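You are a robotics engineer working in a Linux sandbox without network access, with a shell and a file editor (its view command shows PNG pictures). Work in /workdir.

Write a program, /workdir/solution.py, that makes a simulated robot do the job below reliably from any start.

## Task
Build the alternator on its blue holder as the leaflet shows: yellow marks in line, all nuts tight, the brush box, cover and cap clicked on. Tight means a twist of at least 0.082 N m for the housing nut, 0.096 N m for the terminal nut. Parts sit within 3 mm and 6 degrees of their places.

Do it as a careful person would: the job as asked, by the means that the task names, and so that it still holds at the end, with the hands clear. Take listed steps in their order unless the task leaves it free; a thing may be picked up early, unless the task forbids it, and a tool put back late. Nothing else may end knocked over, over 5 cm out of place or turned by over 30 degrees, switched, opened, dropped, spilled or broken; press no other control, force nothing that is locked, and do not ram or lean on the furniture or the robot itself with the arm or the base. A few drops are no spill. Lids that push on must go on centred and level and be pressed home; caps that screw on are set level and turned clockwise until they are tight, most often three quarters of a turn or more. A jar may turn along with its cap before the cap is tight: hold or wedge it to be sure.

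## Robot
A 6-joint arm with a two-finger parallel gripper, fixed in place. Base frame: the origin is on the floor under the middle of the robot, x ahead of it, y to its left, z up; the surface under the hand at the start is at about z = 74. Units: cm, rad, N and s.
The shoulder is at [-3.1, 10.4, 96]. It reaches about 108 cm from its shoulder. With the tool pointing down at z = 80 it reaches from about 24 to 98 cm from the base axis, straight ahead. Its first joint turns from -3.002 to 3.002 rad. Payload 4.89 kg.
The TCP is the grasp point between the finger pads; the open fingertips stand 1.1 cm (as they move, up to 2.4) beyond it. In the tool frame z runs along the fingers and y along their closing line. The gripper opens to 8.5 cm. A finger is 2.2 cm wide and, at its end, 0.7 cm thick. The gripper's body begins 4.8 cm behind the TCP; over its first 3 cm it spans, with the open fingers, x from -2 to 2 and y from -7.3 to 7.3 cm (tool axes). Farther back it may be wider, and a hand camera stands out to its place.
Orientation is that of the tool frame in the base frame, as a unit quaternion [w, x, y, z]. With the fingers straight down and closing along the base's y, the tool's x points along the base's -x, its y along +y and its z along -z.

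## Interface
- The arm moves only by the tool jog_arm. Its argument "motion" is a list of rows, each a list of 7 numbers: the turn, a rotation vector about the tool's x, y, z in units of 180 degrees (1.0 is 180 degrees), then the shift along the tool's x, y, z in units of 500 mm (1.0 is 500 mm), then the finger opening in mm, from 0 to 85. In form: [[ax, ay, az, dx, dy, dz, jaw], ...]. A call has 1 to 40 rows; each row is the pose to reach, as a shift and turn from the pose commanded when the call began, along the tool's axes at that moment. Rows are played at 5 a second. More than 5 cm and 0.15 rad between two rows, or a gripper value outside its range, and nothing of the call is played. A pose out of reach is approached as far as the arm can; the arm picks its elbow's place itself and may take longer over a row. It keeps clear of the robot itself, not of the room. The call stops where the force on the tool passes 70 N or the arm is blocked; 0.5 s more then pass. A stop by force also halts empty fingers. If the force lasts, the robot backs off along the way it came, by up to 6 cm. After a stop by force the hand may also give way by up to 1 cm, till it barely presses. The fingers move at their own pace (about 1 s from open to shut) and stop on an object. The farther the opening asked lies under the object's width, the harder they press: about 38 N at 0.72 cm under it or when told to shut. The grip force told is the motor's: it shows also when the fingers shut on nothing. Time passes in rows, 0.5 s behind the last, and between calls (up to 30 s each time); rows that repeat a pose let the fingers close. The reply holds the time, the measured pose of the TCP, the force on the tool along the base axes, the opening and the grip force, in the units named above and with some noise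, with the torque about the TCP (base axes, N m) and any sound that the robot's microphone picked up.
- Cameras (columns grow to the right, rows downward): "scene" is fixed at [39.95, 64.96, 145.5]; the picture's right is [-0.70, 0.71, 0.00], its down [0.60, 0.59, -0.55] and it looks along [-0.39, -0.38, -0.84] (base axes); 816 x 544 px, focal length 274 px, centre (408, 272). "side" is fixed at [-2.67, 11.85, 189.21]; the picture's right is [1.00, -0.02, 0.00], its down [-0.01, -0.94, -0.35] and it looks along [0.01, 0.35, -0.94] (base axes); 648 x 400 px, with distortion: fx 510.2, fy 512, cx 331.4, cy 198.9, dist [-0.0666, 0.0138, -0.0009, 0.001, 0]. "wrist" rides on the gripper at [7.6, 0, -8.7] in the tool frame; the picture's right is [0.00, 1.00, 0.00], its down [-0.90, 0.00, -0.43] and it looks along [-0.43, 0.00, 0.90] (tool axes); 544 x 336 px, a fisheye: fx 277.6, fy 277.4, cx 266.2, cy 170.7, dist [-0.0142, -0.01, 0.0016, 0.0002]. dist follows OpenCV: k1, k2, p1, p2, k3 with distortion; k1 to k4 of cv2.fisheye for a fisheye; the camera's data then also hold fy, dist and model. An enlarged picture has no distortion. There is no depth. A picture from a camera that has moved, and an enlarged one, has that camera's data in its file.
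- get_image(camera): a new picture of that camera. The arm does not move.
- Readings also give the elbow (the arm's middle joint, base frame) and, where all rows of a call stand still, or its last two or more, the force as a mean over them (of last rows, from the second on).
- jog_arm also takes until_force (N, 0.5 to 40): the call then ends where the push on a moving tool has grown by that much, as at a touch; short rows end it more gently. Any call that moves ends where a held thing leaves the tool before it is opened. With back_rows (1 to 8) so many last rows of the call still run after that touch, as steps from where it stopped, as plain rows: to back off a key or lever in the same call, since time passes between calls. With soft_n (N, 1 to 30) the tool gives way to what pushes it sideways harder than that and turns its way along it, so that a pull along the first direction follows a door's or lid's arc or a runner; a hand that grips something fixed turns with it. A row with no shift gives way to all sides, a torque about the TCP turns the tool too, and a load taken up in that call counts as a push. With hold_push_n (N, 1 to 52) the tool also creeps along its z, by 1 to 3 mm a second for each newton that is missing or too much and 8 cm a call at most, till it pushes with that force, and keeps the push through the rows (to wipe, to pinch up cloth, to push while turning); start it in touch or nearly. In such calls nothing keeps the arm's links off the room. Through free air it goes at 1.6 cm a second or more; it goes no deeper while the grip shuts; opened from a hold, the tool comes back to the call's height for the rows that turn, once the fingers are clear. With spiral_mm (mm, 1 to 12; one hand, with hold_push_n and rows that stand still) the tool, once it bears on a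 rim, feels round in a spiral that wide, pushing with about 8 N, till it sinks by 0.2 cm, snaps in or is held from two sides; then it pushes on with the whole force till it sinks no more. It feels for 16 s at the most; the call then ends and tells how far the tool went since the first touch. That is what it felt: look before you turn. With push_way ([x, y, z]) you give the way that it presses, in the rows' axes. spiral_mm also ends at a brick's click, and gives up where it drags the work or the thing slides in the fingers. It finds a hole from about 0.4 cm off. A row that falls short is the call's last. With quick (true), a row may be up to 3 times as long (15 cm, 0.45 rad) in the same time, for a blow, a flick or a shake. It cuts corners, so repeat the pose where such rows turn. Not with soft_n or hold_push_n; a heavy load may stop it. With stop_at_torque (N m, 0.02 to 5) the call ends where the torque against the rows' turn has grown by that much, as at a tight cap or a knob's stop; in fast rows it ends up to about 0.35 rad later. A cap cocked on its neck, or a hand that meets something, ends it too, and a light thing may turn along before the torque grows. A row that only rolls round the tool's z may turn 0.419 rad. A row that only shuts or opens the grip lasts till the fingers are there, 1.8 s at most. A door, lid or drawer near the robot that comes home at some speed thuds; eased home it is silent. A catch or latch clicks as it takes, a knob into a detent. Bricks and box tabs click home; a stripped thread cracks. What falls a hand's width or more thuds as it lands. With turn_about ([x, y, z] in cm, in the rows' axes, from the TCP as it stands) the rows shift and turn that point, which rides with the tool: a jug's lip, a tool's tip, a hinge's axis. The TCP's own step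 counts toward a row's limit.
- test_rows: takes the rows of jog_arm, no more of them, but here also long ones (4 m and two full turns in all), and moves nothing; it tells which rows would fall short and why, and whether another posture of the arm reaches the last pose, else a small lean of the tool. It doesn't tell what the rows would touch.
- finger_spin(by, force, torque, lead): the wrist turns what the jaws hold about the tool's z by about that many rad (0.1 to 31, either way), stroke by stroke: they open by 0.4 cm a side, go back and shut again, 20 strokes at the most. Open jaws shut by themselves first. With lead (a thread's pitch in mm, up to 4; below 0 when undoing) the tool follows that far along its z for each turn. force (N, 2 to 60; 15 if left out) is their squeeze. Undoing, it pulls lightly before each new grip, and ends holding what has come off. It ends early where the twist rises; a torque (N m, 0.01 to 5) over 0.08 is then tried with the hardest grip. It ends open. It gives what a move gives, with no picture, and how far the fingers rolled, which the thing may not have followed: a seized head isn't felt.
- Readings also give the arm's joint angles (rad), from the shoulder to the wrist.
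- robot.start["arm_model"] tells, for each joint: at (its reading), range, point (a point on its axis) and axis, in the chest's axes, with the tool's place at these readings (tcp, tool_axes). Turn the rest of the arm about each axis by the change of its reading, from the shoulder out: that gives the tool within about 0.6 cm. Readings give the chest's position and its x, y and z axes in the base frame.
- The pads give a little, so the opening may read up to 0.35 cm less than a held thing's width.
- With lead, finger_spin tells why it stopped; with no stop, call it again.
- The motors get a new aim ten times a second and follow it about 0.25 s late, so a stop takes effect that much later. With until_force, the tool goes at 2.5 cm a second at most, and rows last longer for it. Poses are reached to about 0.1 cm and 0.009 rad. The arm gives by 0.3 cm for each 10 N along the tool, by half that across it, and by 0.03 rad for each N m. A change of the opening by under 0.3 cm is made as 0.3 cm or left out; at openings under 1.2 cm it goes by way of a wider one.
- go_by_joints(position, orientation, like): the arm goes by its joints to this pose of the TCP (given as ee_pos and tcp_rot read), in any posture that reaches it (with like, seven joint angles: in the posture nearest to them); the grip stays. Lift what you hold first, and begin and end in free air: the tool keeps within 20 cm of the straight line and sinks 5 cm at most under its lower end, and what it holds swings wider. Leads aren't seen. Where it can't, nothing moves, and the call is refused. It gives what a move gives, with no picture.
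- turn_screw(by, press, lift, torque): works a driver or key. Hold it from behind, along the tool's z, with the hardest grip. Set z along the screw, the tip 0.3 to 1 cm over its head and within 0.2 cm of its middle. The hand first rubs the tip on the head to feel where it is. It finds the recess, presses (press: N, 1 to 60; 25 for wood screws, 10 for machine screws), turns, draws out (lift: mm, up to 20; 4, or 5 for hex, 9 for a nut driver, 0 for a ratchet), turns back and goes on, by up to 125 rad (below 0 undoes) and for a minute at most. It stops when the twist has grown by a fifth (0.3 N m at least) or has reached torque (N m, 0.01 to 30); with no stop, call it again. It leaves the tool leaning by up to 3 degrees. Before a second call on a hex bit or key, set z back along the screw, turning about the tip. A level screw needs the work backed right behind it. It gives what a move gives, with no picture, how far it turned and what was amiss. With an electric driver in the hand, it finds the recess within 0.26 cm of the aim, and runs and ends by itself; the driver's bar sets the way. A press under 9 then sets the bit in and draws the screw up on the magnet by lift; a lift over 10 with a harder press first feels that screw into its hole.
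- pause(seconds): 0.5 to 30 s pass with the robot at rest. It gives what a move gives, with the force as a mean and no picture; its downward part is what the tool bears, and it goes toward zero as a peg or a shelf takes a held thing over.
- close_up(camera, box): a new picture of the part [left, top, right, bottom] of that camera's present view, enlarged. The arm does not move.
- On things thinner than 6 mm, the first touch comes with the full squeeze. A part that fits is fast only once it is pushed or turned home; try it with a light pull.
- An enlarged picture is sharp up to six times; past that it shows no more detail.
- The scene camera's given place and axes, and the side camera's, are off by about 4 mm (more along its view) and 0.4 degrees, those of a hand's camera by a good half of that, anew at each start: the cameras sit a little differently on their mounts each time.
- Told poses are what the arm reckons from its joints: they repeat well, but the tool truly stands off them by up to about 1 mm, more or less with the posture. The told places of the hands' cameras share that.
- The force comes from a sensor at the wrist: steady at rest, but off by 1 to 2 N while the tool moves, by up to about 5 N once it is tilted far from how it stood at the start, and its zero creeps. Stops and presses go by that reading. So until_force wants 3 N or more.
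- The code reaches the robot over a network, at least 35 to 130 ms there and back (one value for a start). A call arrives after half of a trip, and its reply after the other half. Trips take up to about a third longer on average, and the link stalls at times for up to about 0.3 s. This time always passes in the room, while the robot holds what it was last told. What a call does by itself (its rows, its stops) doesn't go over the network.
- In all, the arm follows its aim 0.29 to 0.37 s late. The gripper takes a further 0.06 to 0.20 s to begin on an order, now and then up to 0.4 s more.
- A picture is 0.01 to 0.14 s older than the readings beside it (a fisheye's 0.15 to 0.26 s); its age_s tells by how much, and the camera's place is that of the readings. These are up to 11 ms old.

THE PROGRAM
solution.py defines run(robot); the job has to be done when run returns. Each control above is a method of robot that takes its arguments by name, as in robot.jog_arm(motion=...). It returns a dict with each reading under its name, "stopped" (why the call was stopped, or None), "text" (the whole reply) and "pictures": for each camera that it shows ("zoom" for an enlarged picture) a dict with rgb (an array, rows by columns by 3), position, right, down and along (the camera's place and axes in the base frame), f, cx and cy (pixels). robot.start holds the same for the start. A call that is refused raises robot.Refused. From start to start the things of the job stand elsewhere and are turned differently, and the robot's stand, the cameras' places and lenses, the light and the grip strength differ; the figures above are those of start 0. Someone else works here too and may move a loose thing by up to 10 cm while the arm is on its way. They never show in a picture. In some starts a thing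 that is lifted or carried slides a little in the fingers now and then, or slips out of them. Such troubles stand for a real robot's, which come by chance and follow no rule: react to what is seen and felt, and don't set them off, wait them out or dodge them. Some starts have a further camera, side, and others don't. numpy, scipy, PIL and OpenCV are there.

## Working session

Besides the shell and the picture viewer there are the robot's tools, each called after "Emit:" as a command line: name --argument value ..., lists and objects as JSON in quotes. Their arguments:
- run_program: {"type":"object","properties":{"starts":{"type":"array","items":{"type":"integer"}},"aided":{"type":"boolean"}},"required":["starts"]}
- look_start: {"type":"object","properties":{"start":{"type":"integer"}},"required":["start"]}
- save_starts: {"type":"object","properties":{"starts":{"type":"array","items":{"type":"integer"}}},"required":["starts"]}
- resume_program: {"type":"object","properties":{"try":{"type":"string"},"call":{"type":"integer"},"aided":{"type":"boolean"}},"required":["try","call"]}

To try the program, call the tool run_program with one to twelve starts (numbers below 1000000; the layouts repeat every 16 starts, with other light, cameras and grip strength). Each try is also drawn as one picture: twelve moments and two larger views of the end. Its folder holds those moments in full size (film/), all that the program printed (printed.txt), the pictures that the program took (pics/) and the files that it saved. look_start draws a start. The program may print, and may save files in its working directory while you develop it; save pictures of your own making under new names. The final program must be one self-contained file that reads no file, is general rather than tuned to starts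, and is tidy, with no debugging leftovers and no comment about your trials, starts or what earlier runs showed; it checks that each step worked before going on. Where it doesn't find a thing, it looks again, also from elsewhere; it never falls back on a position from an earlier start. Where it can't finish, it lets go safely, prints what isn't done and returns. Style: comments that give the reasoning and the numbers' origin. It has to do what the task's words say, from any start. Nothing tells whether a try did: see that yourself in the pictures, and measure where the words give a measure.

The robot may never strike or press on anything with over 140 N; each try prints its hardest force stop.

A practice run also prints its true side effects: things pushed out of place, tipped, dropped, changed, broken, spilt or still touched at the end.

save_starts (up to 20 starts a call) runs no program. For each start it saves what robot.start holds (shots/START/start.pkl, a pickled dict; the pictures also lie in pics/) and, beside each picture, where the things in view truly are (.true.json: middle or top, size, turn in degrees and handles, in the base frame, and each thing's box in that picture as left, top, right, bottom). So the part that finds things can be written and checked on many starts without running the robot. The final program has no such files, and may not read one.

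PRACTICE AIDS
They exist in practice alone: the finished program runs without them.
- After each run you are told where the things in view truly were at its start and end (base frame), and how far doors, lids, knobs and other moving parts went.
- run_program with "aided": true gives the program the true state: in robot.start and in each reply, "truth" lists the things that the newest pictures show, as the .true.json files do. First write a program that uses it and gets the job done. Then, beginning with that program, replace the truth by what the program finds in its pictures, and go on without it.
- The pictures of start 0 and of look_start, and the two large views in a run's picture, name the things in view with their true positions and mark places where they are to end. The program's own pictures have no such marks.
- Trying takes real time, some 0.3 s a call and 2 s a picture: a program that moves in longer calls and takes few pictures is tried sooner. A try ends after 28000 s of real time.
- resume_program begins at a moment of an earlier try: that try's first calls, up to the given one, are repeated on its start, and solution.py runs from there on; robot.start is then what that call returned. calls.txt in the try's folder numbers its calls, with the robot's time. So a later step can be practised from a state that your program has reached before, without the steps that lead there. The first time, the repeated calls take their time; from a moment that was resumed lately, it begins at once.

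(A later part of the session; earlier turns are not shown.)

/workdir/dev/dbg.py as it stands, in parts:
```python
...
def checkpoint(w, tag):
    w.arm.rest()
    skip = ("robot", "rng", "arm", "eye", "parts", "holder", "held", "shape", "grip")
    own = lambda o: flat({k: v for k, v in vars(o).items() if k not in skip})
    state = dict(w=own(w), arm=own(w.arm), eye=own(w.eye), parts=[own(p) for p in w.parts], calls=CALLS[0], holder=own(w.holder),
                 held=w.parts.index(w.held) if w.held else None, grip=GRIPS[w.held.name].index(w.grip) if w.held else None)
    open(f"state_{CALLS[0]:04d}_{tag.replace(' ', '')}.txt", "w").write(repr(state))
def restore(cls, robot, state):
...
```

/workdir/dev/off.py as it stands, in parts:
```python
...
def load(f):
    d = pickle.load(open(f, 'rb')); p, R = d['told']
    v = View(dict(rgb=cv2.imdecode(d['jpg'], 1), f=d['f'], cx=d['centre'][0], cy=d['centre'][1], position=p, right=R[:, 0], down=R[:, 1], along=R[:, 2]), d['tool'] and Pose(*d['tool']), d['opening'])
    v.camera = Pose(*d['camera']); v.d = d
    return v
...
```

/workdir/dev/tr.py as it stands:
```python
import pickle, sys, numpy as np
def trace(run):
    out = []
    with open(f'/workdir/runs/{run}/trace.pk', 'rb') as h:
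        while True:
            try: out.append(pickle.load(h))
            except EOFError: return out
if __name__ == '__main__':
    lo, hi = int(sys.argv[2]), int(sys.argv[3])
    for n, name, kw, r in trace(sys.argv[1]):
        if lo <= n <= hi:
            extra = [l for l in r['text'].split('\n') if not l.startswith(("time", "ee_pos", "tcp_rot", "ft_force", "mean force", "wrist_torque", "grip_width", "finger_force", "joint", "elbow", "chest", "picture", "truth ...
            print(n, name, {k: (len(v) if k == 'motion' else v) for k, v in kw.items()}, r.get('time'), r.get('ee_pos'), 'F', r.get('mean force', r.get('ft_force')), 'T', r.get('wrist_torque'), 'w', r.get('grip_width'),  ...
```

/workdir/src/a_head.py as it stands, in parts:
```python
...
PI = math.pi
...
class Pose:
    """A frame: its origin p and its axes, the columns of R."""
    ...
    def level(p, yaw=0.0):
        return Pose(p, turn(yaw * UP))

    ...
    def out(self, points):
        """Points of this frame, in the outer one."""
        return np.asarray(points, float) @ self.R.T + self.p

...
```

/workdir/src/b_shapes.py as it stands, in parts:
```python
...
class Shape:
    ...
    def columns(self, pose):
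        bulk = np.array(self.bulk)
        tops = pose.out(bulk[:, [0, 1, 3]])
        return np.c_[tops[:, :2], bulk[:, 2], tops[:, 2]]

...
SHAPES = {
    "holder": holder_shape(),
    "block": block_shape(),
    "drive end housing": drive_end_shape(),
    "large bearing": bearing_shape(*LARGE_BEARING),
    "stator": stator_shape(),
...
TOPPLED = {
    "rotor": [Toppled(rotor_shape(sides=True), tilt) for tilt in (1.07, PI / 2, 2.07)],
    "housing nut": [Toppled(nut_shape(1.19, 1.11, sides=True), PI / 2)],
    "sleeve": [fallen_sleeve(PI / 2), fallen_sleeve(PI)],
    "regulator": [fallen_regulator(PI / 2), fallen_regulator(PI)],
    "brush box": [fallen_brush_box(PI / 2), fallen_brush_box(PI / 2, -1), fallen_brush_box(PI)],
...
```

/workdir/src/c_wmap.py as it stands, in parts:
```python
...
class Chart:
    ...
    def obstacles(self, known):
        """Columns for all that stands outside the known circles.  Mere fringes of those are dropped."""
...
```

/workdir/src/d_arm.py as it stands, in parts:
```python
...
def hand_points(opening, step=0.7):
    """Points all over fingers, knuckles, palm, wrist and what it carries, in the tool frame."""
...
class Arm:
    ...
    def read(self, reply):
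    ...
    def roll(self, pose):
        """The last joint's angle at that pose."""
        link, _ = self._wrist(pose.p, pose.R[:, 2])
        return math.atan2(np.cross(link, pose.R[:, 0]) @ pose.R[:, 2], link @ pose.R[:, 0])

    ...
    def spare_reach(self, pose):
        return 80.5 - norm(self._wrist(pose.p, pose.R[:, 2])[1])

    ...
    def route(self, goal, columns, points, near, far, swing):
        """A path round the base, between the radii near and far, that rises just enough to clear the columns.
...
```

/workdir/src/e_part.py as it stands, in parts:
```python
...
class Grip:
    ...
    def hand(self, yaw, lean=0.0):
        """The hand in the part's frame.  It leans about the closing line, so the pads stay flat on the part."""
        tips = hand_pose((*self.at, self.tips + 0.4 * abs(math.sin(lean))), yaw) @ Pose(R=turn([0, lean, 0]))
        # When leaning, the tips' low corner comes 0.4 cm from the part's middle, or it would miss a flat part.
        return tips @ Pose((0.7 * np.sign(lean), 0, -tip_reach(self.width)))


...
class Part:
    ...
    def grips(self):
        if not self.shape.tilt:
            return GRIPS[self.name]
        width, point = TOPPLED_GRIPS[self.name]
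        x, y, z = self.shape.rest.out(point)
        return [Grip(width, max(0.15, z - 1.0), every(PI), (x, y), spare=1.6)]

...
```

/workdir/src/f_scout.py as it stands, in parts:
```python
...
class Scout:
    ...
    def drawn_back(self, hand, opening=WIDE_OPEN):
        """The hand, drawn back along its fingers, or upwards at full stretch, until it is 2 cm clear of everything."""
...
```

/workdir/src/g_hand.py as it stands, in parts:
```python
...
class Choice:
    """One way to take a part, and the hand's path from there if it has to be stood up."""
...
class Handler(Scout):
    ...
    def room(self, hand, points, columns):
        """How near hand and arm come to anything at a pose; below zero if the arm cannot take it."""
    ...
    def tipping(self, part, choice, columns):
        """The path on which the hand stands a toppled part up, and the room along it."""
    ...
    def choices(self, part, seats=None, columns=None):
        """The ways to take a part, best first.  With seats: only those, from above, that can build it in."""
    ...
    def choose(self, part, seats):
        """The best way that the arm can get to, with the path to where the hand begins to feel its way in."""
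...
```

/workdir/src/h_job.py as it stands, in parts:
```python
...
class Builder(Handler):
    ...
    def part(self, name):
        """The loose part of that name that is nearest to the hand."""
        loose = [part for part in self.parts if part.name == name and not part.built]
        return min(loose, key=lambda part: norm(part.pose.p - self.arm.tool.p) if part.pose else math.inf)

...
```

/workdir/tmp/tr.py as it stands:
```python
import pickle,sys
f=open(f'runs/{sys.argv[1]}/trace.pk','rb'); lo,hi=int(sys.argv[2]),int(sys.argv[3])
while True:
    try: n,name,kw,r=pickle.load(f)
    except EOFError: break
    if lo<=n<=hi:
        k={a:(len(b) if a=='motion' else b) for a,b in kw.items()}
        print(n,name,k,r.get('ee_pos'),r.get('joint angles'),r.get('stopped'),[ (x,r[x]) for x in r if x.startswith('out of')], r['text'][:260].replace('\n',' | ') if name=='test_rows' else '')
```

```bash
cd /workdir; python3 tmp/tr.py 045_start67 764 776 | cut -c1-330; cat tmp/h3.py; ls runs/045_start67/state*
```

```text
764 close_up {'camera': 'wrist', 'box': [204, 24, 329, 149]} None None None [] 
765 jog_arm {'motion': 5} [57.32, -22.12, 81.96] [-0.649, 0.421, 0.0, 1.969, 2.395, 1.569, -2.414] None [] 
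766 pause {'seconds': 0.5} [57.32, -22.12, 81.96] [-0.649, 0.422, 0.0, 1.969, 2.395, 1.569, -2.414] None [] 
767 close_up {'camera': 'wrist', 'box': [128, 28, 248, 149]} None None None [] 
768 jog_arm {'motion': 5} [61.58, -21.19, 81.77] [-0.59, 0.49, 0.0, 1.857, 2.349, 1.573, -2.4] None [] 
769 pause {'seconds': 0.5} [61.57, -21.2, 81.78] [-0.592, 0.49, 0.0, 1.859, 2.349, 1.573, -2.4] None [] 
770 close_up {'camera': 'wrist', 'box': [201, 23, 331, 153]} None None None [] 
771 jog_arm {'motion': 5} [57.17, -22.24, 81.74] [-0.651, 0.426, 0.0, 1.969, 2.395, 1.573, -2.459] None [] 
772 pause {'seconds': 0.5} [57.18, -22.24, 81.74] [-0.651, 0.426, 0.0, 1.969, 2.395, 1.573, -2.459] None [] 
773 close_up {'camera': 'wrist', 'box': [120, 28, 244, 152]} None None None [] 
774 jog_arm {'motion': 6} [62.83, -26.54, 79.9] [-0.651, 0.579, 0.0, 1.766, 2.346, 1.573, -2.459] None [] 
775 jog_arm {'motion': 8, 'until_force': 6.0} [62.81, -26.52, 76.41] [-0.651, 0.641, 0.0, 1.78, 2.421, 1.573, -2.459] None [] 
776 jog_arm {'motion': 2} [62.81, -26.52, 76.42] [-0.651, 0.641, 0.0, 1.78, 2.421, 1.573, -2.459] None [] 
exec(open('/workdir/tmp/h0.py').read())
np.set_printoptions(precision=2)
run='041_start127'
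va,vb=from_pic(run,826,8.5),from_pic(run,829,8.5)
shape=TOPPLED['cap'][0]
s,pose=find(shape,[vb,va],np.array([37.5,58,74.]),4); print(s,pose.p,pose.yaw)
class R: pass
R.start=pickle.load(open('/workdir/shots/15/start.pkl','rb'))
w=Builder(R); w.others=np.array([[0,0,1,74.]]); w.holder.pose=w.stack=Pose.level([45.45,48.95,74],-PI/4)
print('in holder',w.holder.pose.into(pose.p), wrap(pose.yaw+PI/4))
k=0
for p in w.parts:
    if p.name=='cap': p.pose,p.shape=pose,shape; cap=p; continue
    at=SEATS[p.name][1]
    if at is None: at=STUDS[k]; k+=1
    p.pose=w.stack@Pose.level((*at,SEATS[p.name][0])); p.built=True
w.arm.tool=vb.tool
print('tool',vb.tool.p,vb.tool.R[:,2])
cs=w.choices(cap)
for c in cs[:8]:
    pts=hand_points(c.wide); P=c.hand.out(pts); cols=w.columns(but=cap)
    cc,aside=beside(P,cols); g=np.maximum(aside,P[:,2:]-cc[:,3]); i,j=np.unravel_index(g.argmin(),g.shape)
    print(c.lean,bool(c.tipping),'z',c.hand.R[:,2],'x',c.hand.R[:,0],'gap',round(g.min(),2),pts[i],w.holder.pose.into([*cc[j,:2],cc[j,3]]),'low',round(P[:,2].min()-74,2), 'over gap', round(gap(c.over.out(pts),cols),2))
    st=w.drawn_back(c.over,c.wide); print('   stage back',round(norm(st.p-c.over.p),1),[round(gap(q.out(pts),cols),2) for q in w.arm.line(st,c.over,1.0)])
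runs/045_start67/state_0044_survey.txt
runs/045_start67/state_0133_driveendhousing.txt
runs/045_start67/state_0187_largebearing.txt
runs/045_start67/state_0238_stator.txt
runs/045_start67/state_0285_rotor.txt
runs/045_start67/state_0334_smallbearing.txt
runs/045_start67/state_0412_sleeve.txt
runs/045_start67/state_0452_slipringhousing.txt
runs/045_start67/state_0695_regulator.txt
runs/045_start67/state_0743_rectifier.txt
runs/045_start67/state_0962_cover.txt
runs/045_start67/state_1081_bush.txt
runs/045_start67/state_1160_terminalnut.txt
runs/045_start67/state_1283_cap.txt
```

```bash
cd /workdir; cat > dev/offw.py <<'E'
# offline builder from a checkpoint: w = world('045_start67', 743)
import sys; sys.path.insert(0,'/workdir/dev')
from off import *
exec(open('/workdir/dev/dbg.py').read())
say=lambda *a: print(*a)
def world(run, call, cls=None):
    class R: start=pickle.load(open('/workdir/shots/15/start.pkl','rb')); test_rows=staticmethod(lambda motion: dict(text=''))
    st=eval(open(glob.glob(f'/workdir/runs/{run}/state_{call:04d}*')[0]).read(), dict(inf=math.inf, np=np, array=np.array))
    w=restore(cls or Builder,R,st); w.arm.tool=w.arm.aim
    if w.others.shape[1]==4 and SHAPES['cap'].columns(Pose()).shape[1]==5: w.others=np.c_[w.others,np.zeros(len(w.others))]
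    return w
E
cat > tmp/b1.py <<'E'
exec(open('/workdir/dev/offw.py').read())
w=world('045_start67',743)
p=w.part('brush box'); p.shape=TOPPLED['brush box'][-1]; p.pose=Pose.level([63.526,-26.379,73.956],-1.334)
for z in (73.956,w.bench):
    p.pose.p[2]=z
    cs=w.choices(p); print(z,[(c.lean,bool(c.tipping)) for c in cs])
    for lean in (0.8,-0.8,0.95,0.6,-0.6):
      for yaw in (0,PI):
        g=p.grips()[0]; c=Choice(p.pose,g,g.hand(yaw,lean),lean); pts=hand_points(c.wide)
        print('  ',lean,round(yaw,1),g.tips,'room',round(w.room(c.hand,pts,w.columns(but=p)),2),'low',round(c.hand.out(pts)[:,2].min()-w.bench,2),'body',round(g.hand(yaw,lean).out(pts[pts[:,2]<-2])[:,2].min(),2),'tip',round(w.tipping(p,c,w.columns(but=p))[0],2), round(w.arm.roll(c.hand),2))
E
python3 tmp/b1.py
```

```text
Traceback (most recent call last):
  File "/workdir/tmp/b1.py", line 2, in <module>
    w=world('045_start67',743)
  File "<string>", line 8, in world
  File "<string>", line 1
    {'w': {'bench': 74.04659714111406, 'others': ('arr', [[54.07816534866877, -53.991629955169, 0.7, 78.08554520781331], [54.077091554515555, -54.991629201409104, 0.7, 77.08614059453113], [54.07601776036235, -55.991628447649205, 0.7, 76.08673598124896], [54.07494396620913, -56.991627693889306, 0.7, 75.08733136796678], [55.08031176388059, -51.99270590636219, 0.7, 78.08326275739691], [55.07923796972737, -52.9927051526023, 0.7, 80.08385814411474], [55.07816417557416, -53.9927043988424, 0.7, 79.08445353083256], [55.07709038142095, -54.9927036450825, 0.7, 77.0850489175504], [55.07601658726774, -55.9927028913226, 0.7, 77.08564430426821], [55.07494279311452, -56.9927021375627, 0.7, 75.08623969098605], [56.08138438493919, -50.993781103795484, 0.7, 78.08157569369834], [56.08031059078598, -51.993780350035586, 0.7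, 78.08217108041617], [56.07923679663276, -52.993779596275694, 0.7, 78.082766467134], [56.07601541417313, -55.993777334996, 0.7, 77.08455262728748], [56.07494162001992, -56.9937765812361, 0.7, 76.0851480140053], [56.07386782586671, -57.9937758274762, 0.7, 76.08574340072312], [57.08138321184458, -50.99485554746888, 0.7, 78.0804840167176], [57.08030941769137, -51.99485479370898, 0.7, 78.08107940343542], [57.07494044692531, -56.994851024909494, 0.7, 77.08405633702455], [57.0738666527721, -57.994850271149595, 0.7, 77.08465172374238], [57.07279285861889, -58.994849517389696, 0.7, 77.0852471104602], [58.08138203874998, -50.995929991142276, 0.7, 78.07939233973686], [58.080308244596765, -51.99592923738238, 0.7, 78.07998772645469], [58.07493927383071, -56.99592546858289, 0.7, 77.08296466004381], [58.073865479677494, -57.99592471482299, 0.7, 77.08356004676163], [58.07279168552428, -58.99592396106309, 0.7, 77.08415543347947], [59.08138086565537, -50.99700443481567, 0.7, 78.07830066275612], [59.080307071502155, -51.99700368105577, 0.7, 78.07889604947394], [59.0749381007361, -56.996999912256285, 0.7, 77.08187298306306], [59.073864306582884, -57.996999158496386, 0.7, 77.0824683697809], [59.07279051242968, -58.99699840473649, 0.7, 77.08306375649872], [60.08137969256076, -50.99807887848907, 0.7, 78.07720898577537], [60.08030589840755, -51.99807812472917, 0.7, 78.07780437249319], [60.07923210425434, -52.99807737096928, 0.7, 78.07839975921102], [60.0760107217947, -55.99807510968958, 0.7, 78.0801859193645], [60.07493692764149, -56.99807435592968, 0.7, 77.08078130608233], [60.07386313348828, -57.99807360216978, 0.7, 77.08137669280015], [61.07923093115973, -52.99915181464267, 0.7, 78.07730808223027], [61.07815713700652, -53.999151060882774, 0.7, 78.07790346894811], [61.07708334285331, -54.999150307122875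, 0.7, 78.07849885566593], [61.07600954870009, -55.999149553362976, 0.7, 78.07909424238376], [61.074935754546885, -56.99914879960308, 0.7, 77.07968962910158], [61.07386196039367, -57.99914804584318, 0.7, 77.08028501581941], [62.07815596391191, -54.00022550455618, 0.7, 75.07681179196736], [62.0770821697587, -55.00022475079628, 0.7, 75.07740717868519], [68.07707513119105, -55.00667141283665, 0.7, 81.07085711680072], [68.07600133703784, -56.006670659076754, 0.7, 81.07145250351856], [68.07492754288464, -57.006669905316855, 0.7, 80.07204789023638], [68.07385374873142, -58.006669151556956, 0.7, 80.07264327695421], [68.07277995457821, -59.00666839779706, 0.7, 80.07323866367203], [69.07814775224966, -54.00774661026995, 0.7, 102.06917005310216], [69.07707395809645, -55.00774585651005, 0.7, 102.06976543981999], [69.07600016394323, -56.00774510275015, 0.7, 102.07036082653781], [69.07492636979002, -57.00774434899025, 0.7, 102.07095621325564], [69.0738525756368, -58.00774359523035, 0.7, 102.07155159997346], [69.0727787814836, -59.00774284147045, 0.7, 102.0721469866913], [70.07814657915506, -54.00882105394335, 0.7, 102.06807837612142], [70.07707278500185, -55.00882030018345, 0.7, 102.06867376283924], [70.07599899084863, -56.00881954642355, 0.7, 102.06926914955707], [70.07492519669542, -57.008818792663654, 0.7, 102.06986453627489], [70.0738514025422, -58.008818038903755, 0.7, 102.07045992299273], [70.07277760838899, -59.008817285143856, 0.7, 102.07105530971054], [71.07814540606044, -54.009895497616746, 0.7, 102.06698669914067], [71.07707161190723, -55.00989474385685, 0.7, 102.0675820858585], [71.07599781775403, -56.00989399009695, 0.7, 102.06817747257632], [71.07492402360081, -57.00989323633705, 0.7, 102.06877285929416], [71.0738502294476, -58.00989248257715, 0.7, 102.06936824601198],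 [71.07277643529439, -59.00989172881725, 0.7, 102.06996363272981], [72.07814423296584, -54.01096994129014, 0.7, 102.06589502215994], [72.07707043881263, -55.01096918753024, 0.7, 102.06649040887775], [72.07599664465941, -56.010968433770344, 0.7, 102.06708579559559], [72.0749228505062, -57.010967680010445, 0.7, 102.06768118231341], [72.073849056353, -58.010966926250546, 0.7, 102.06827656903124], [72.07277526219978, -59.01096617249065, 0.7, 102.06887195574906], [73.07814305987122, -54.01204438496354, 0.7, 83.06480334517919], [73.07706926571802, -55.01204363120364, 0.7, 102.06539873189702], [73.07599547156481, -56.01204287744374, 0.7, 102.06599411861484], [73.0749216774116, -57.01204212368384, 0.7, 102.06658950533267], [73.07384788325838, -58.01204136992394, 0.7, 102.06718489205049], [73.07277408910517, -59.01204061616404, 0.7, 102.06778027876832], [74.07814188677662, -54.013118828636934, 0.7, 81.06371166819845], [74.0770680926234, -55.013118074877035, 0.7, 81.06430705491627], [74.0759942984702, -56.013117321117136, 0.7, 81.0649024416341], [74.07492050431699, -57.01311656735724, 0.7, 102.06549782835192], [74.07384671016378, -58.01311581359734, 0.7, 102.06609321506976], [74.07277291601056, -59.01311505983744, 0.7, 102.06668860178758], [75.0770669195288, -55.01419251855043, 0.7, 80.06321537793553], [75.07599312537559, -56.01419176479053, 0.7, 80.06381076465335], [75.07491933122239, -57.01419101103063, 0.7, 80.06440615137119], [75.07384553706918, -58.014190257270734, 0.7, 102.065001538089], [75.07277174291596, -59.014189503510835, 0.7, 102.06559692480683], [76.15974789623151, 21.984674998264033, 0.7, 75.0162789236822], [76.1586741020783, 20.984675752023932, 0.7, 81.01687431040003], [76.15760030792508, 19.984676505783824, 0.7, 87.01746969711785], [76.15652651377187, 18.984677259543723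, 0.7, 93.01806508383567], [76.15545271961867, 17.984678013303622, 0.7, 99.0186604705535], [76.15437892546545, 16.98467876706352, 0.7, 75.01925585727132], [76.15330513131224, 15.984679520823418, 0.7, 75.01985124398915], [76.15223133715902, 14.984680274583317, 0.7, 75.02044663070697], [76.15115754300581, 13.984681028343216, 0.7, 75.0210420174248], [76.1500837488526, 12.984681782103115, 0.7, 75.02163740414262], [76.14900995469938, 11.984682535863012, 0.7, 75.02223279086046], [76.14793616054618, 10.984683289622911, 0.7, 75.02282817757828], [76.14686236639297, 9.984684043382808, 0.7, 75.02342356429611], [76.07599195228099, -56.01526620846393, 0.7, 79.06271908767262], [76.07491815812777, -57.01526545470403, 0.7, 79.06331447439044], [76.07384436397456, -58.01526470094413, 0.7, 102.06390986110826], [76.07277056982136, -59.01526394718423, 0.7, 102.06450524782609], [77.15974672313689, 21.983600554590637, 0.7, 77.01518724670146], [77.15867292898369, 20.983601308350536, 0.7, 75.01578263341928], [77.15759913483048, 19.983602062110428, 0.7, 89.0163780201371], [77.15652534067726, 18.983602815870327, 0.7, 95.01697340685493], [77.15545154652405, 17.983603569630226, 0.7, 75.01756879357275], [77.15437775237083, 16.983604323390125, 0.7, 75.01816418029058], [77.15330395821763, 15.983605077150022, 0.7, 75.01875956700842], [77.15223016406442, 14.983605830909921, 0.7, 75.01935495372624], [77.1511563699112, 13.98360658466982, 0.7, 75.01995034044405], [77.15008257575799, 12.983607338429717, 0.7, 75.02054572716189], [77.14900878160478, 11.983608092189614, 0.7, 75.02114111387971], [77.14793498745156, 10.983608845949513, 0.7, 75.02173650059754], [77.14686119329835, 9.98360959970941, 0.7, 75.02233188731536], [77.14578739914515, 8.983610353469308, 0.7, 75.0229272740332], [77.14471360499194, 7.983611107229207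, 0.7, 75.02352266075101], [77.14363981083872, 6.983611860989104, 0.7, 75.02411804746885], [77.1425660166855, 5.983612614749003, 0.7, 75.02471343418667], [77.14149222253229, 4.983613368508901, 0.7, 75.02530882090448], [77.14041842837909, 3.983614122268799, 0.7, 75.02590420762232], [77.13934463422588, 2.983614876028697, 0.7, 75.02649959434014], [77.13827084007266, 1.983615629788595, 0.7, 75.02709498105797], [77.13719704591945, 0.9836163835484926, 0.7, 75.02769036777579], [77.13612325176624, -0.01638286269160938, 0.7, 75.02828575449362], [77.13504945761302, -1.0163821089317115, 0.7, 75.02888114121144], [77.13397566345982, -2.0163813551718137, 0.7, 75.02947652792928], [77.13290186930661, -3.0163806014119157, 0.7, 75.0300719146471], [77.1318280751534, -4.016379847652018, 0.7, 75.03066730136493], [77.13075428100018, -5.01637909389212, 0.7, 75.03126268808275], [77.12968048684696, -6.016378340132222, 0.7, 75.03185807480058], [77.12860669269375, -7.0163775863723234, 0.7, 75.0324534615184], [77.12753289854055, -8.016376832612426, 0.7, 75.03304884823623], [77.12645910438734, -9.016376078852527, 0.7, 75.03364423495405], [77.12538531023412, -10.016375325092628, 0.7, 75.03423962167187], [77.12431151608091, -11.016374571332733, 0.7, 75.0348350083897], [77.1232377219277, -12.016373817572834, 0.7, 75.03543039510753], [77.12216392777448, -13.016373063812937, 0.7, 75.03602578182536], [77.12109013362128, -14.016372310053038, 0.7, 75.03662116854318], [77.12001633946807, -15.01637155629314, 0.7, 87.03721655526101], [77.11894254531485, -16.016370802533245, 0.7, 85.03781194197883], [77.11786875116164, -17.016370048773346, 0.7, 83.03840732869666], [77.11679495700842, -18.016369295013448, 0.7, 81.03900271541448], [77.11572116285521, -19.01636854125355, 0.7, 79.03959810213232], [77.11464736870201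, -20.01636778749365, 0.7, 77.04019348885014], [77.07491698503317, -57.016339898377424, 0.7, 77.06222279740969], [77.07384319087996, -58.016339144617525, 0.7, 77.06281818412752], [77.07276939672674, -59.01633839085763, 0.7, 77.06341357084534], [78.15974555004229, 21.98252611091724, 0.7, 76.7440955697207], [78.15867175588909, 20.98252686467714, 0.7, 76.74469095643853], [78.15759796173586, 19.982527618437032, 0.7, 76.74528634315635], [78.15652416758266, 18.98252837219693, 0.7, 76.74588172987418], [78.15545037342945, 17.98252912595683, 0.7, 76.74647711659202], [78.15437657927623, 16.98252987971673, 0.7, 76.74707250330982], [78.15330278512302, 15.982530633476626, 0.7, 76.74766789002766], [78.1522289909698, 14.982531387236525, 0.7, 76.74826327674548], [78.1511551968166, 13.982532140996424, 0.7, 76.74885866346332], [78.15008140266339, 12.982532894756321, 0.7, 76.74945405018113], [78.14900760851017, 11.982533648516219, 0.7, 76.75004943689896], [78.14793381435696, 10.982534402276118, 0.7, 76.75064482361678], [78.14686002020375, 9.982535156036015, 0.7, 76.75124021033463], [78.14578622605055, 8.982535909795912, 0.7, 76.75183559705245], [78.14471243189732, 7.982536663555811, 0.7, 76.75243098377025], [78.14363863774412, 6.982537417315708, 0.7, 76.7530263704881], [78.1425648435909, 5.982538171075607, 0.7, 76.7536217572059], [78.14149104943769, 4.982538924835504, 0.7, 76.75421714392374], [78.14041725528448, 3.982539678595402, 0.7, 76.75481253064156], [78.13934346113126, 2.9825404323553, 0.7, 76.75540791735938], [78.13826966697806, 1.9825411861151983, 0.7, 76.75600330407723], [78.13719587282485, 0.9825419398750959, 0.7, 76.75659869079506], [78.13612207867163, -0.017457306365006087, 0.7, 76.75719407751286], [78.13504828451842, -1.0174565526051083, 0.7, 76.75778946423071], [78.1339744903652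, -2.0174557988452104, 0.7, 76.75838485094852], [78.132900696212, -3.0174550450853124, 0.7, 76.75898023766636], [78.13182690205878, -4.017454291325414, 0.7, 76.75957562438415], [78.13075310790558, -5.017453537565517, 0.7, 76.76017101110202], [78.12967931375236, -6.017452783805618, 0.7, 76.76076639781982], [78.12860551959915, -7.01745203004572, 0.7, 76.76136178453766], [78.12753172544593, -8.017451276285822, 0.7, 76.76195717125547], [78.12645793129272, -9.017450522525923, 0.7, 76.7625525579733], [78.12538413713952, -10.017449768766026, 0.7, 76.76314794469114], [78.1243103429863, -11.017449015006129, 0.7, 76.76374333140896], [78.12323654883309, -12.01744826124623, 0.7, 76.7643387181268], [78.12216275467988, -13.017447507486333, 0.7, 76.7649341048446], [78.12108896052666, -14.017446753726434, 0.7, 76.76552949156243], [78.12001516637346, -15.017445999966537, 0.7, 76.76612487828027], [78.11894137222023, -16.01744524620664, 0.7, 76.76672026499807], [78.11786757806703, -17.017444492446742, 0.7, 76.76731565171592], [78.11679378391382, -18.017443738686843, 0.7, 76.76791103843374], [78.1157199897606, -19.017442984926944, 0.7, 76.76850642515156], [78.11464619560739, -20.017442231167045, 0.7, 76.76910181186939], [78.07384201778535, -58.01741358829093, 0.7, 76.06172650714677], [78.07276822363214, -59.01741283453103, 0.7, 76.0623218938646], [79.15974437694769, 21.981451667243846, 0.7, 78.47300389273995], [79.15867058279447, 20.981452421003745, 0.7, 78.47359927945779], [79.15759678864126, 19.981453174763637, 0.7, 78.4741946661756], [79.15652299448806, 18.981453928523536, 0.7, 78.47479005289345], [79.15544920033483, 17.981454682283434, 0.7, 78.47538543961124], [79.15437540618163, 16.981455436043333, 0.7, 78.47598082632909], [79.15330161202841, 15.98145618980323, 0.7, 78.47657621304691],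 [79.1522278178752, 14.98145694356313, 0.7, 78.47717159976474], [79.15115402372199, 13.981457697323028, 0.7, 78.47776698648255], [79.15008022956877, 12.981458451082924, 0.7, 78.4783623732004], [79.14900643541557, 11.981459204842821, 0.7, 78.47895775991823], [79.14793264126236, 10.98145995860272, 0.7, 78.47955314663605], [79.14685884710914, 9.981460712362617, 0.7, 78.48014853335387], [79.14578505295593, 8.981461466122514, 0.7, 78.4807439200717], [79.14471125880272, 7.981462219882413, 0.7, 78.48133930678951], [79.14363746464952, 6.98146297364231, 0.7, 78.48193469350736], [79.14256367049629, 5.981463727402209, 0.7, 78.48253008022516], [79.14148987634309, 4.981464481162107, 0.7, 78.48312546694301], [79.14041608218987, 3.9814652349220054, 0.7, 78.48372085366083], [79.13934228803666, 2.9814659886819035, 0.7, 78.48431624037865], [79.13826849388344, 1.9814667424418015, 0.7, 78.48491162709648], [79.13719469973023, 0.9814674962016992, 0.7, 78.48550701381428], [79.13612090557703, -0.018531750038402794, 0.7, 78.48610240053215], [79.13504711142382, -1.018530996278505, 0.7, 78.48669778724995], [79.1339733172706, -2.018530242518607, 0.7, 78.48729317396779], [79.13289952311739, -3.018529488758709, 0.7, 78.4878885606856], [79.13182572896417, -4.018528734998811, 0.7, 78.48848394740342], [79.13075193481097, -5.018527981238913, 0.7, 78.48907933412127], [79.12967814065775...
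< truncated lines 5-7 >
...                                                                                                                                                                                                                                                                                                                                                                                                                                                                                                                                                                                                                                                                                                                                                                                                                                                                                                                                                                                                                                                                                                                                                                                                                                                                                                                                                                                                                                                                                                                                                                                                                                                                                                                                                                                                                                                                                                                                                                                                                                                                                                                                                                                                                                                                                                                                                                                                                                                                     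                                                                                                                                                                                                                                                                                                                                                                                                                                                                                                                                                                                                                                                                                                                                                                                                                                                                                                                                                                                                                                                                                                                                                                                                                                                                                                                                                                                                                                                                                                                                                                                                                                                                                                                                                                                                                                                                                                                                                                                                                                                                                                                                                                                                                                                                                                                                                                                                                                                                                                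                                                                                                                                                                                                                                                                                                                                                                                                                                                                                                                                                                                                                                                                                                                                                                                                                                                                                                                                                                                                                                                                                                                                                                                                                                                                                                                                                                                                                                                                                                                                                                                                                                                                                                                                                                                                                                                                                                                                                                                                                                                                                                                                                                                                                                                                                                                                                                                                                                                                                                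                                                                                                                                                                                                                                                                                                                                                                                                                                                                                                                                                                                                                                                                                                                                                                                                                                                                                                                                                                                                                                                                                                                                                                                                                                                                                                                                                                                                                                                                                                                                                                                                                                                                                                                                                                                                                                                                                                                                                                                                                                                                                                                                                                                                                                                                                                                                                                                                                                                                                                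                                                                                                                                                                                                                                                                                                                                                                                                                                                                                                                                                                                                                                                                                                                                                                                                                                                                                                                                                                                                                                                                                                                                                                                                                                                                                                                                                                                                                                                                                                                                                                                                                                                                                                                                                                                                                                                                                                                                                                                                                                                                                                                                                                                                                                                                                                                                                                                                                                                                                                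                                                                                                                                                                                                                                                                                                                                                                                                                                                                                                                                                                                                                                                                                                                                                                                                                                                                                                                                                                                                                                                                                                                                                                                                                                                                                                                                                                                                                                                                                                                                                                                                                                                                                                                                                                                                                                                                                                                                                                                                                                                                                                                                                                                                                                                                                                                                                                                                                                                                                                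                                                                                                                                                                                                                                                                                                                                                                                                                                                                                                                                                                                                                    ^^
SyntaxError: invalid syntax
```

```bash
cd /workdir; sed -i "s|st=eval(open(glob.glob(f'/workdir/runs/{run}/state_{call:04d}\*')\[0\]).read(),|st=eval(__import__('re').sub(r'<[^<>]*object at[^<>]*>','None',open(glob.glob(f'/workdir/runs/{run}/state_{call:04d}*')[0]).read()),|" dev/offw.py; sed -i 's/skip = ("robot", "rng",/skip = ("robot", "rng", "dropped",/' dev/dbg.py; python3 tmp/b1.py 2>&1 | cut -c1-200 | head -40
```

```text
Traceback (most recent call last):
  File "/workdir/tmp/b1.py", line 2, in <module>
    w=world('045_start67',743)
  File "<string>", line 8, in world
  File "<string>", line 1
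    {'w': {'bench': 74.04659714111406, 'others': ('arr', [[54.07816534866877, -53.991629955169, 0.7, 78.08554520781331], [54.077091554515555, -54.991629201409104, 0.7, 77.08614059453113], [54.07601776
                                                                                                                                                                                                        
SyntaxError: invalid syntax
```

```bash
cd /workdir; grep -o "<[^<>]*>" runs/045_start67/state_0743_rectifier.txt | sort | uniq -c | cut -c1-150 | head -5; grep -n "st=eval" dev/offw.py | cut -c1-200
```

```text
     10 <run_path>
8:    st=eval(__import__('re').sub(r'<[^<>]*object at[^<>]*>','None',open(glob.glob(f'/workdir/runs/{run}/state_{call:04d}*')[0]).read()), dict(inf=math.inf, np=np, array=np.array))
```

```bash
cd /workdir; sed -i "s|r'<\[^<>\]\*object at\[^<>\]\*>'|r'<<run_path>[^<>]*>'|" dev/offw.py; python3 tmp/b1.py 2>&1 | cut -c1-200 | head -40
```

```text
73.956 [(0.95, True), (0.0, False), (-0.2, False), (0.2, False), (0.0, False), (-0.4, False), (0.4, False), (0.2, False), (-0.2, False), (0.6, False), (0.4, False), (-0.4, False), (0.8, False), (-0.6,
   0.8 0 0.15 room 1.3 low 0.23 body 2.52 tip -0.11 0.39
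   0.8 3.1 0.15 room 0.28 low 0.23 body 2.52 tip -1.0 -2.4
   -0.8 0 0.15 room -0.85 low 0.23 body 0.52 tip -1.0 0.74
   -0.8 3.1 0.15 room 0.85 low 0.23 body 0.52 tip 0.91 -2.76
   0.95 0 0.15 room 0.95 low 0.2 body 1.94 tip 1.15 0.31
   0.95 3.1 0.15 room -1.8 low 0.2 body 1.94 tip -1.0 -2.45
   0.6 0 0.15 room 1.3 low 0.27 body 3.22 tip -1.0 0.47
   0.6 3.1 0.15 room 1.23 low 0.27 body 3.22 tip -1.0 -2.38
   -0.6 0 0.15 room 0.41 low 0.27 body 3.22 tip -1.0 0.76
   -0.6 3.1 0.15 room 1.3 low 0.27 body 3.22 tip -1.0 -2.67
74.04659714111406 [(0.95, True), (0.0, False), (-0.2, False), (0.2, False), (0.0, False), (-0.4, False), (0.4, False), (0.2, False), (-0.2, False), (0.6, False), (0.4, False), (-0.4, False), (0.8, Fal
   0.8 0 0.15 room 1.3 low 0.32 body 2.52 tip -0.11 0.39
   0.8 3.1 0.15 room 0.28 low 0.32 body 2.52 tip -1.0 -2.4
   -0.8 0 0.15 room -0.85 low 0.32 body 0.52 tip -1.0 0.74
   -0.8 3.1 0.15 room 0.85 low 0.32 body 0.52 tip 0.91 -2.76
   0.95 0 0.15 room 0.95 low 0.3 body 1.94 tip 1.15 0.31
   0.95 3.1 0.15 room -1.8 low 0.3 body 1.94 tip -1.0 -2.45
   0.6 0 0.15 room 1.3 low 0.36 body 3.22 tip -1.0 0.47
   0.6 3.1 0.15 room 1.23 low 0.36 body 3.22 tip -1.0 -2.38
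   -0.6 0 0.15 room 0.5 low 0.36 body 3.22 tip -1.0 0.76
   -0.6 3.1 0.15 room 1.3 low 0.36 body 3.22 tip -1.0 -2.67
```

```bash
cd /workdir; cat > tmp/b1.py <<'E'
exec(open('/workdir/dev/offw.py').read())
w=world('045_start67',743)
p=w.part('brush box'); p.shape=TOPPLED['brush box'][-1]; p.pose=Pose.level([63.526,-26.379,73.956],-1.334)
v=load(glob.glob('runs/045_start67/v0773*.pk')[0]); w.arm.tool=w.arm.aim=v.tool; w.arm.opening=8.5
c=w.choices(p)[0]; st=w.drawn_back(c.over,c.wide); a=w.arm; a.jaw=c.wide
print(c.lean,c.hand.p,st.p,st.R[:,2],[round(a.spare_reach(q),1) for q in (c.hand,c.over,st,c.tipping[-1])])
pts=hand_points(c.wide,1.5)
for det in ((0,200,0),(45,200,0),(50,68,0),(50,68,0.3)):
    path=a.route(st,w.obstacles(),pts,*det); print(det,[round(a.spare_reach(q),1) for q in path], max(q.p[2] for q in path))
print(w.choose(p,None)[0].lean)
E
python3 tmp/b1.py 2>&1 | cut -c1-250 | head -40
```

```text
0.95 [ 63.179 -27.968  76.338] [ 65.66  -38.248  99.4  ] [-0.191  0.791 -0.582] [10.2, 10.2, -2.4, 35.7]
(0, 200, 0) [35.2, 34.2, 33.1, 32.1, 31.0, 30.0, 28.9, 27.8, 26.7, 25.5, 24.4, 23.2, 22.1, 20.9, 19.8, 18.6, 17.4, 16.3, 15.1, 14.0, 12.8, 11.5, 10.3, 9.0, 7.0, 5.8, 4.7, 3.5, 1.8, 0.7, -0.3, -1.3, -2.4, -2.4] 99.40037731170248
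(45, 200, 0) [35.2, 34.2, 33.1, 32.1, 31.0, 30.0, 28.9, 27.8, 26.7, 25.5, 24.4, 23.2, 22.1, 20.9, 19.8, 18.6, 17.4, 16.3, 15.1, 14.0, 12.8, 11.5, 10.3, 9.0, 7.0, 5.8, 4.7, 3.5, 1.8, 0.7, -0.3, -1.3, -2.4, -2.4] 99.40037731170248
(50, 68, 0) [35.2, 34.3, 33.3, 32.4, 31.4, 30.4, 29.4, 28.4, 27.4, 26.4, 25.3, 24.2, 23.2, 22.1, 21.0, 20.0, 18.9, 17.8, 16.8, 15.7, 14.7, 13.6, 12.1, 11.0, 9.8, 8.7, 6.9, 5.8, 4.8, 3.8, 2.8, 1.3, 0.5, -2.4, -2.4] 99.40037731170248
(50, 68, 0.3) [35.2, 34.2, 33.2, 32.2, 31.1, 30.1, 29.0, 27.9, 26.8, 25.7, 24.6, 23.4, 22.3, 21.2, 20.0, 18.9, 17.7, 16.6, 15.5, 14.3, 13.2, 12.1, 11.1, 9.6, 8.4, 6.9, 5.8, 4.8, 3.7, 2.9, 2.5, 2.1, 1.4, 0.6, -0.4, -0.9, -1.8, -2.4, -2.4] 99.400377311
0.0
```

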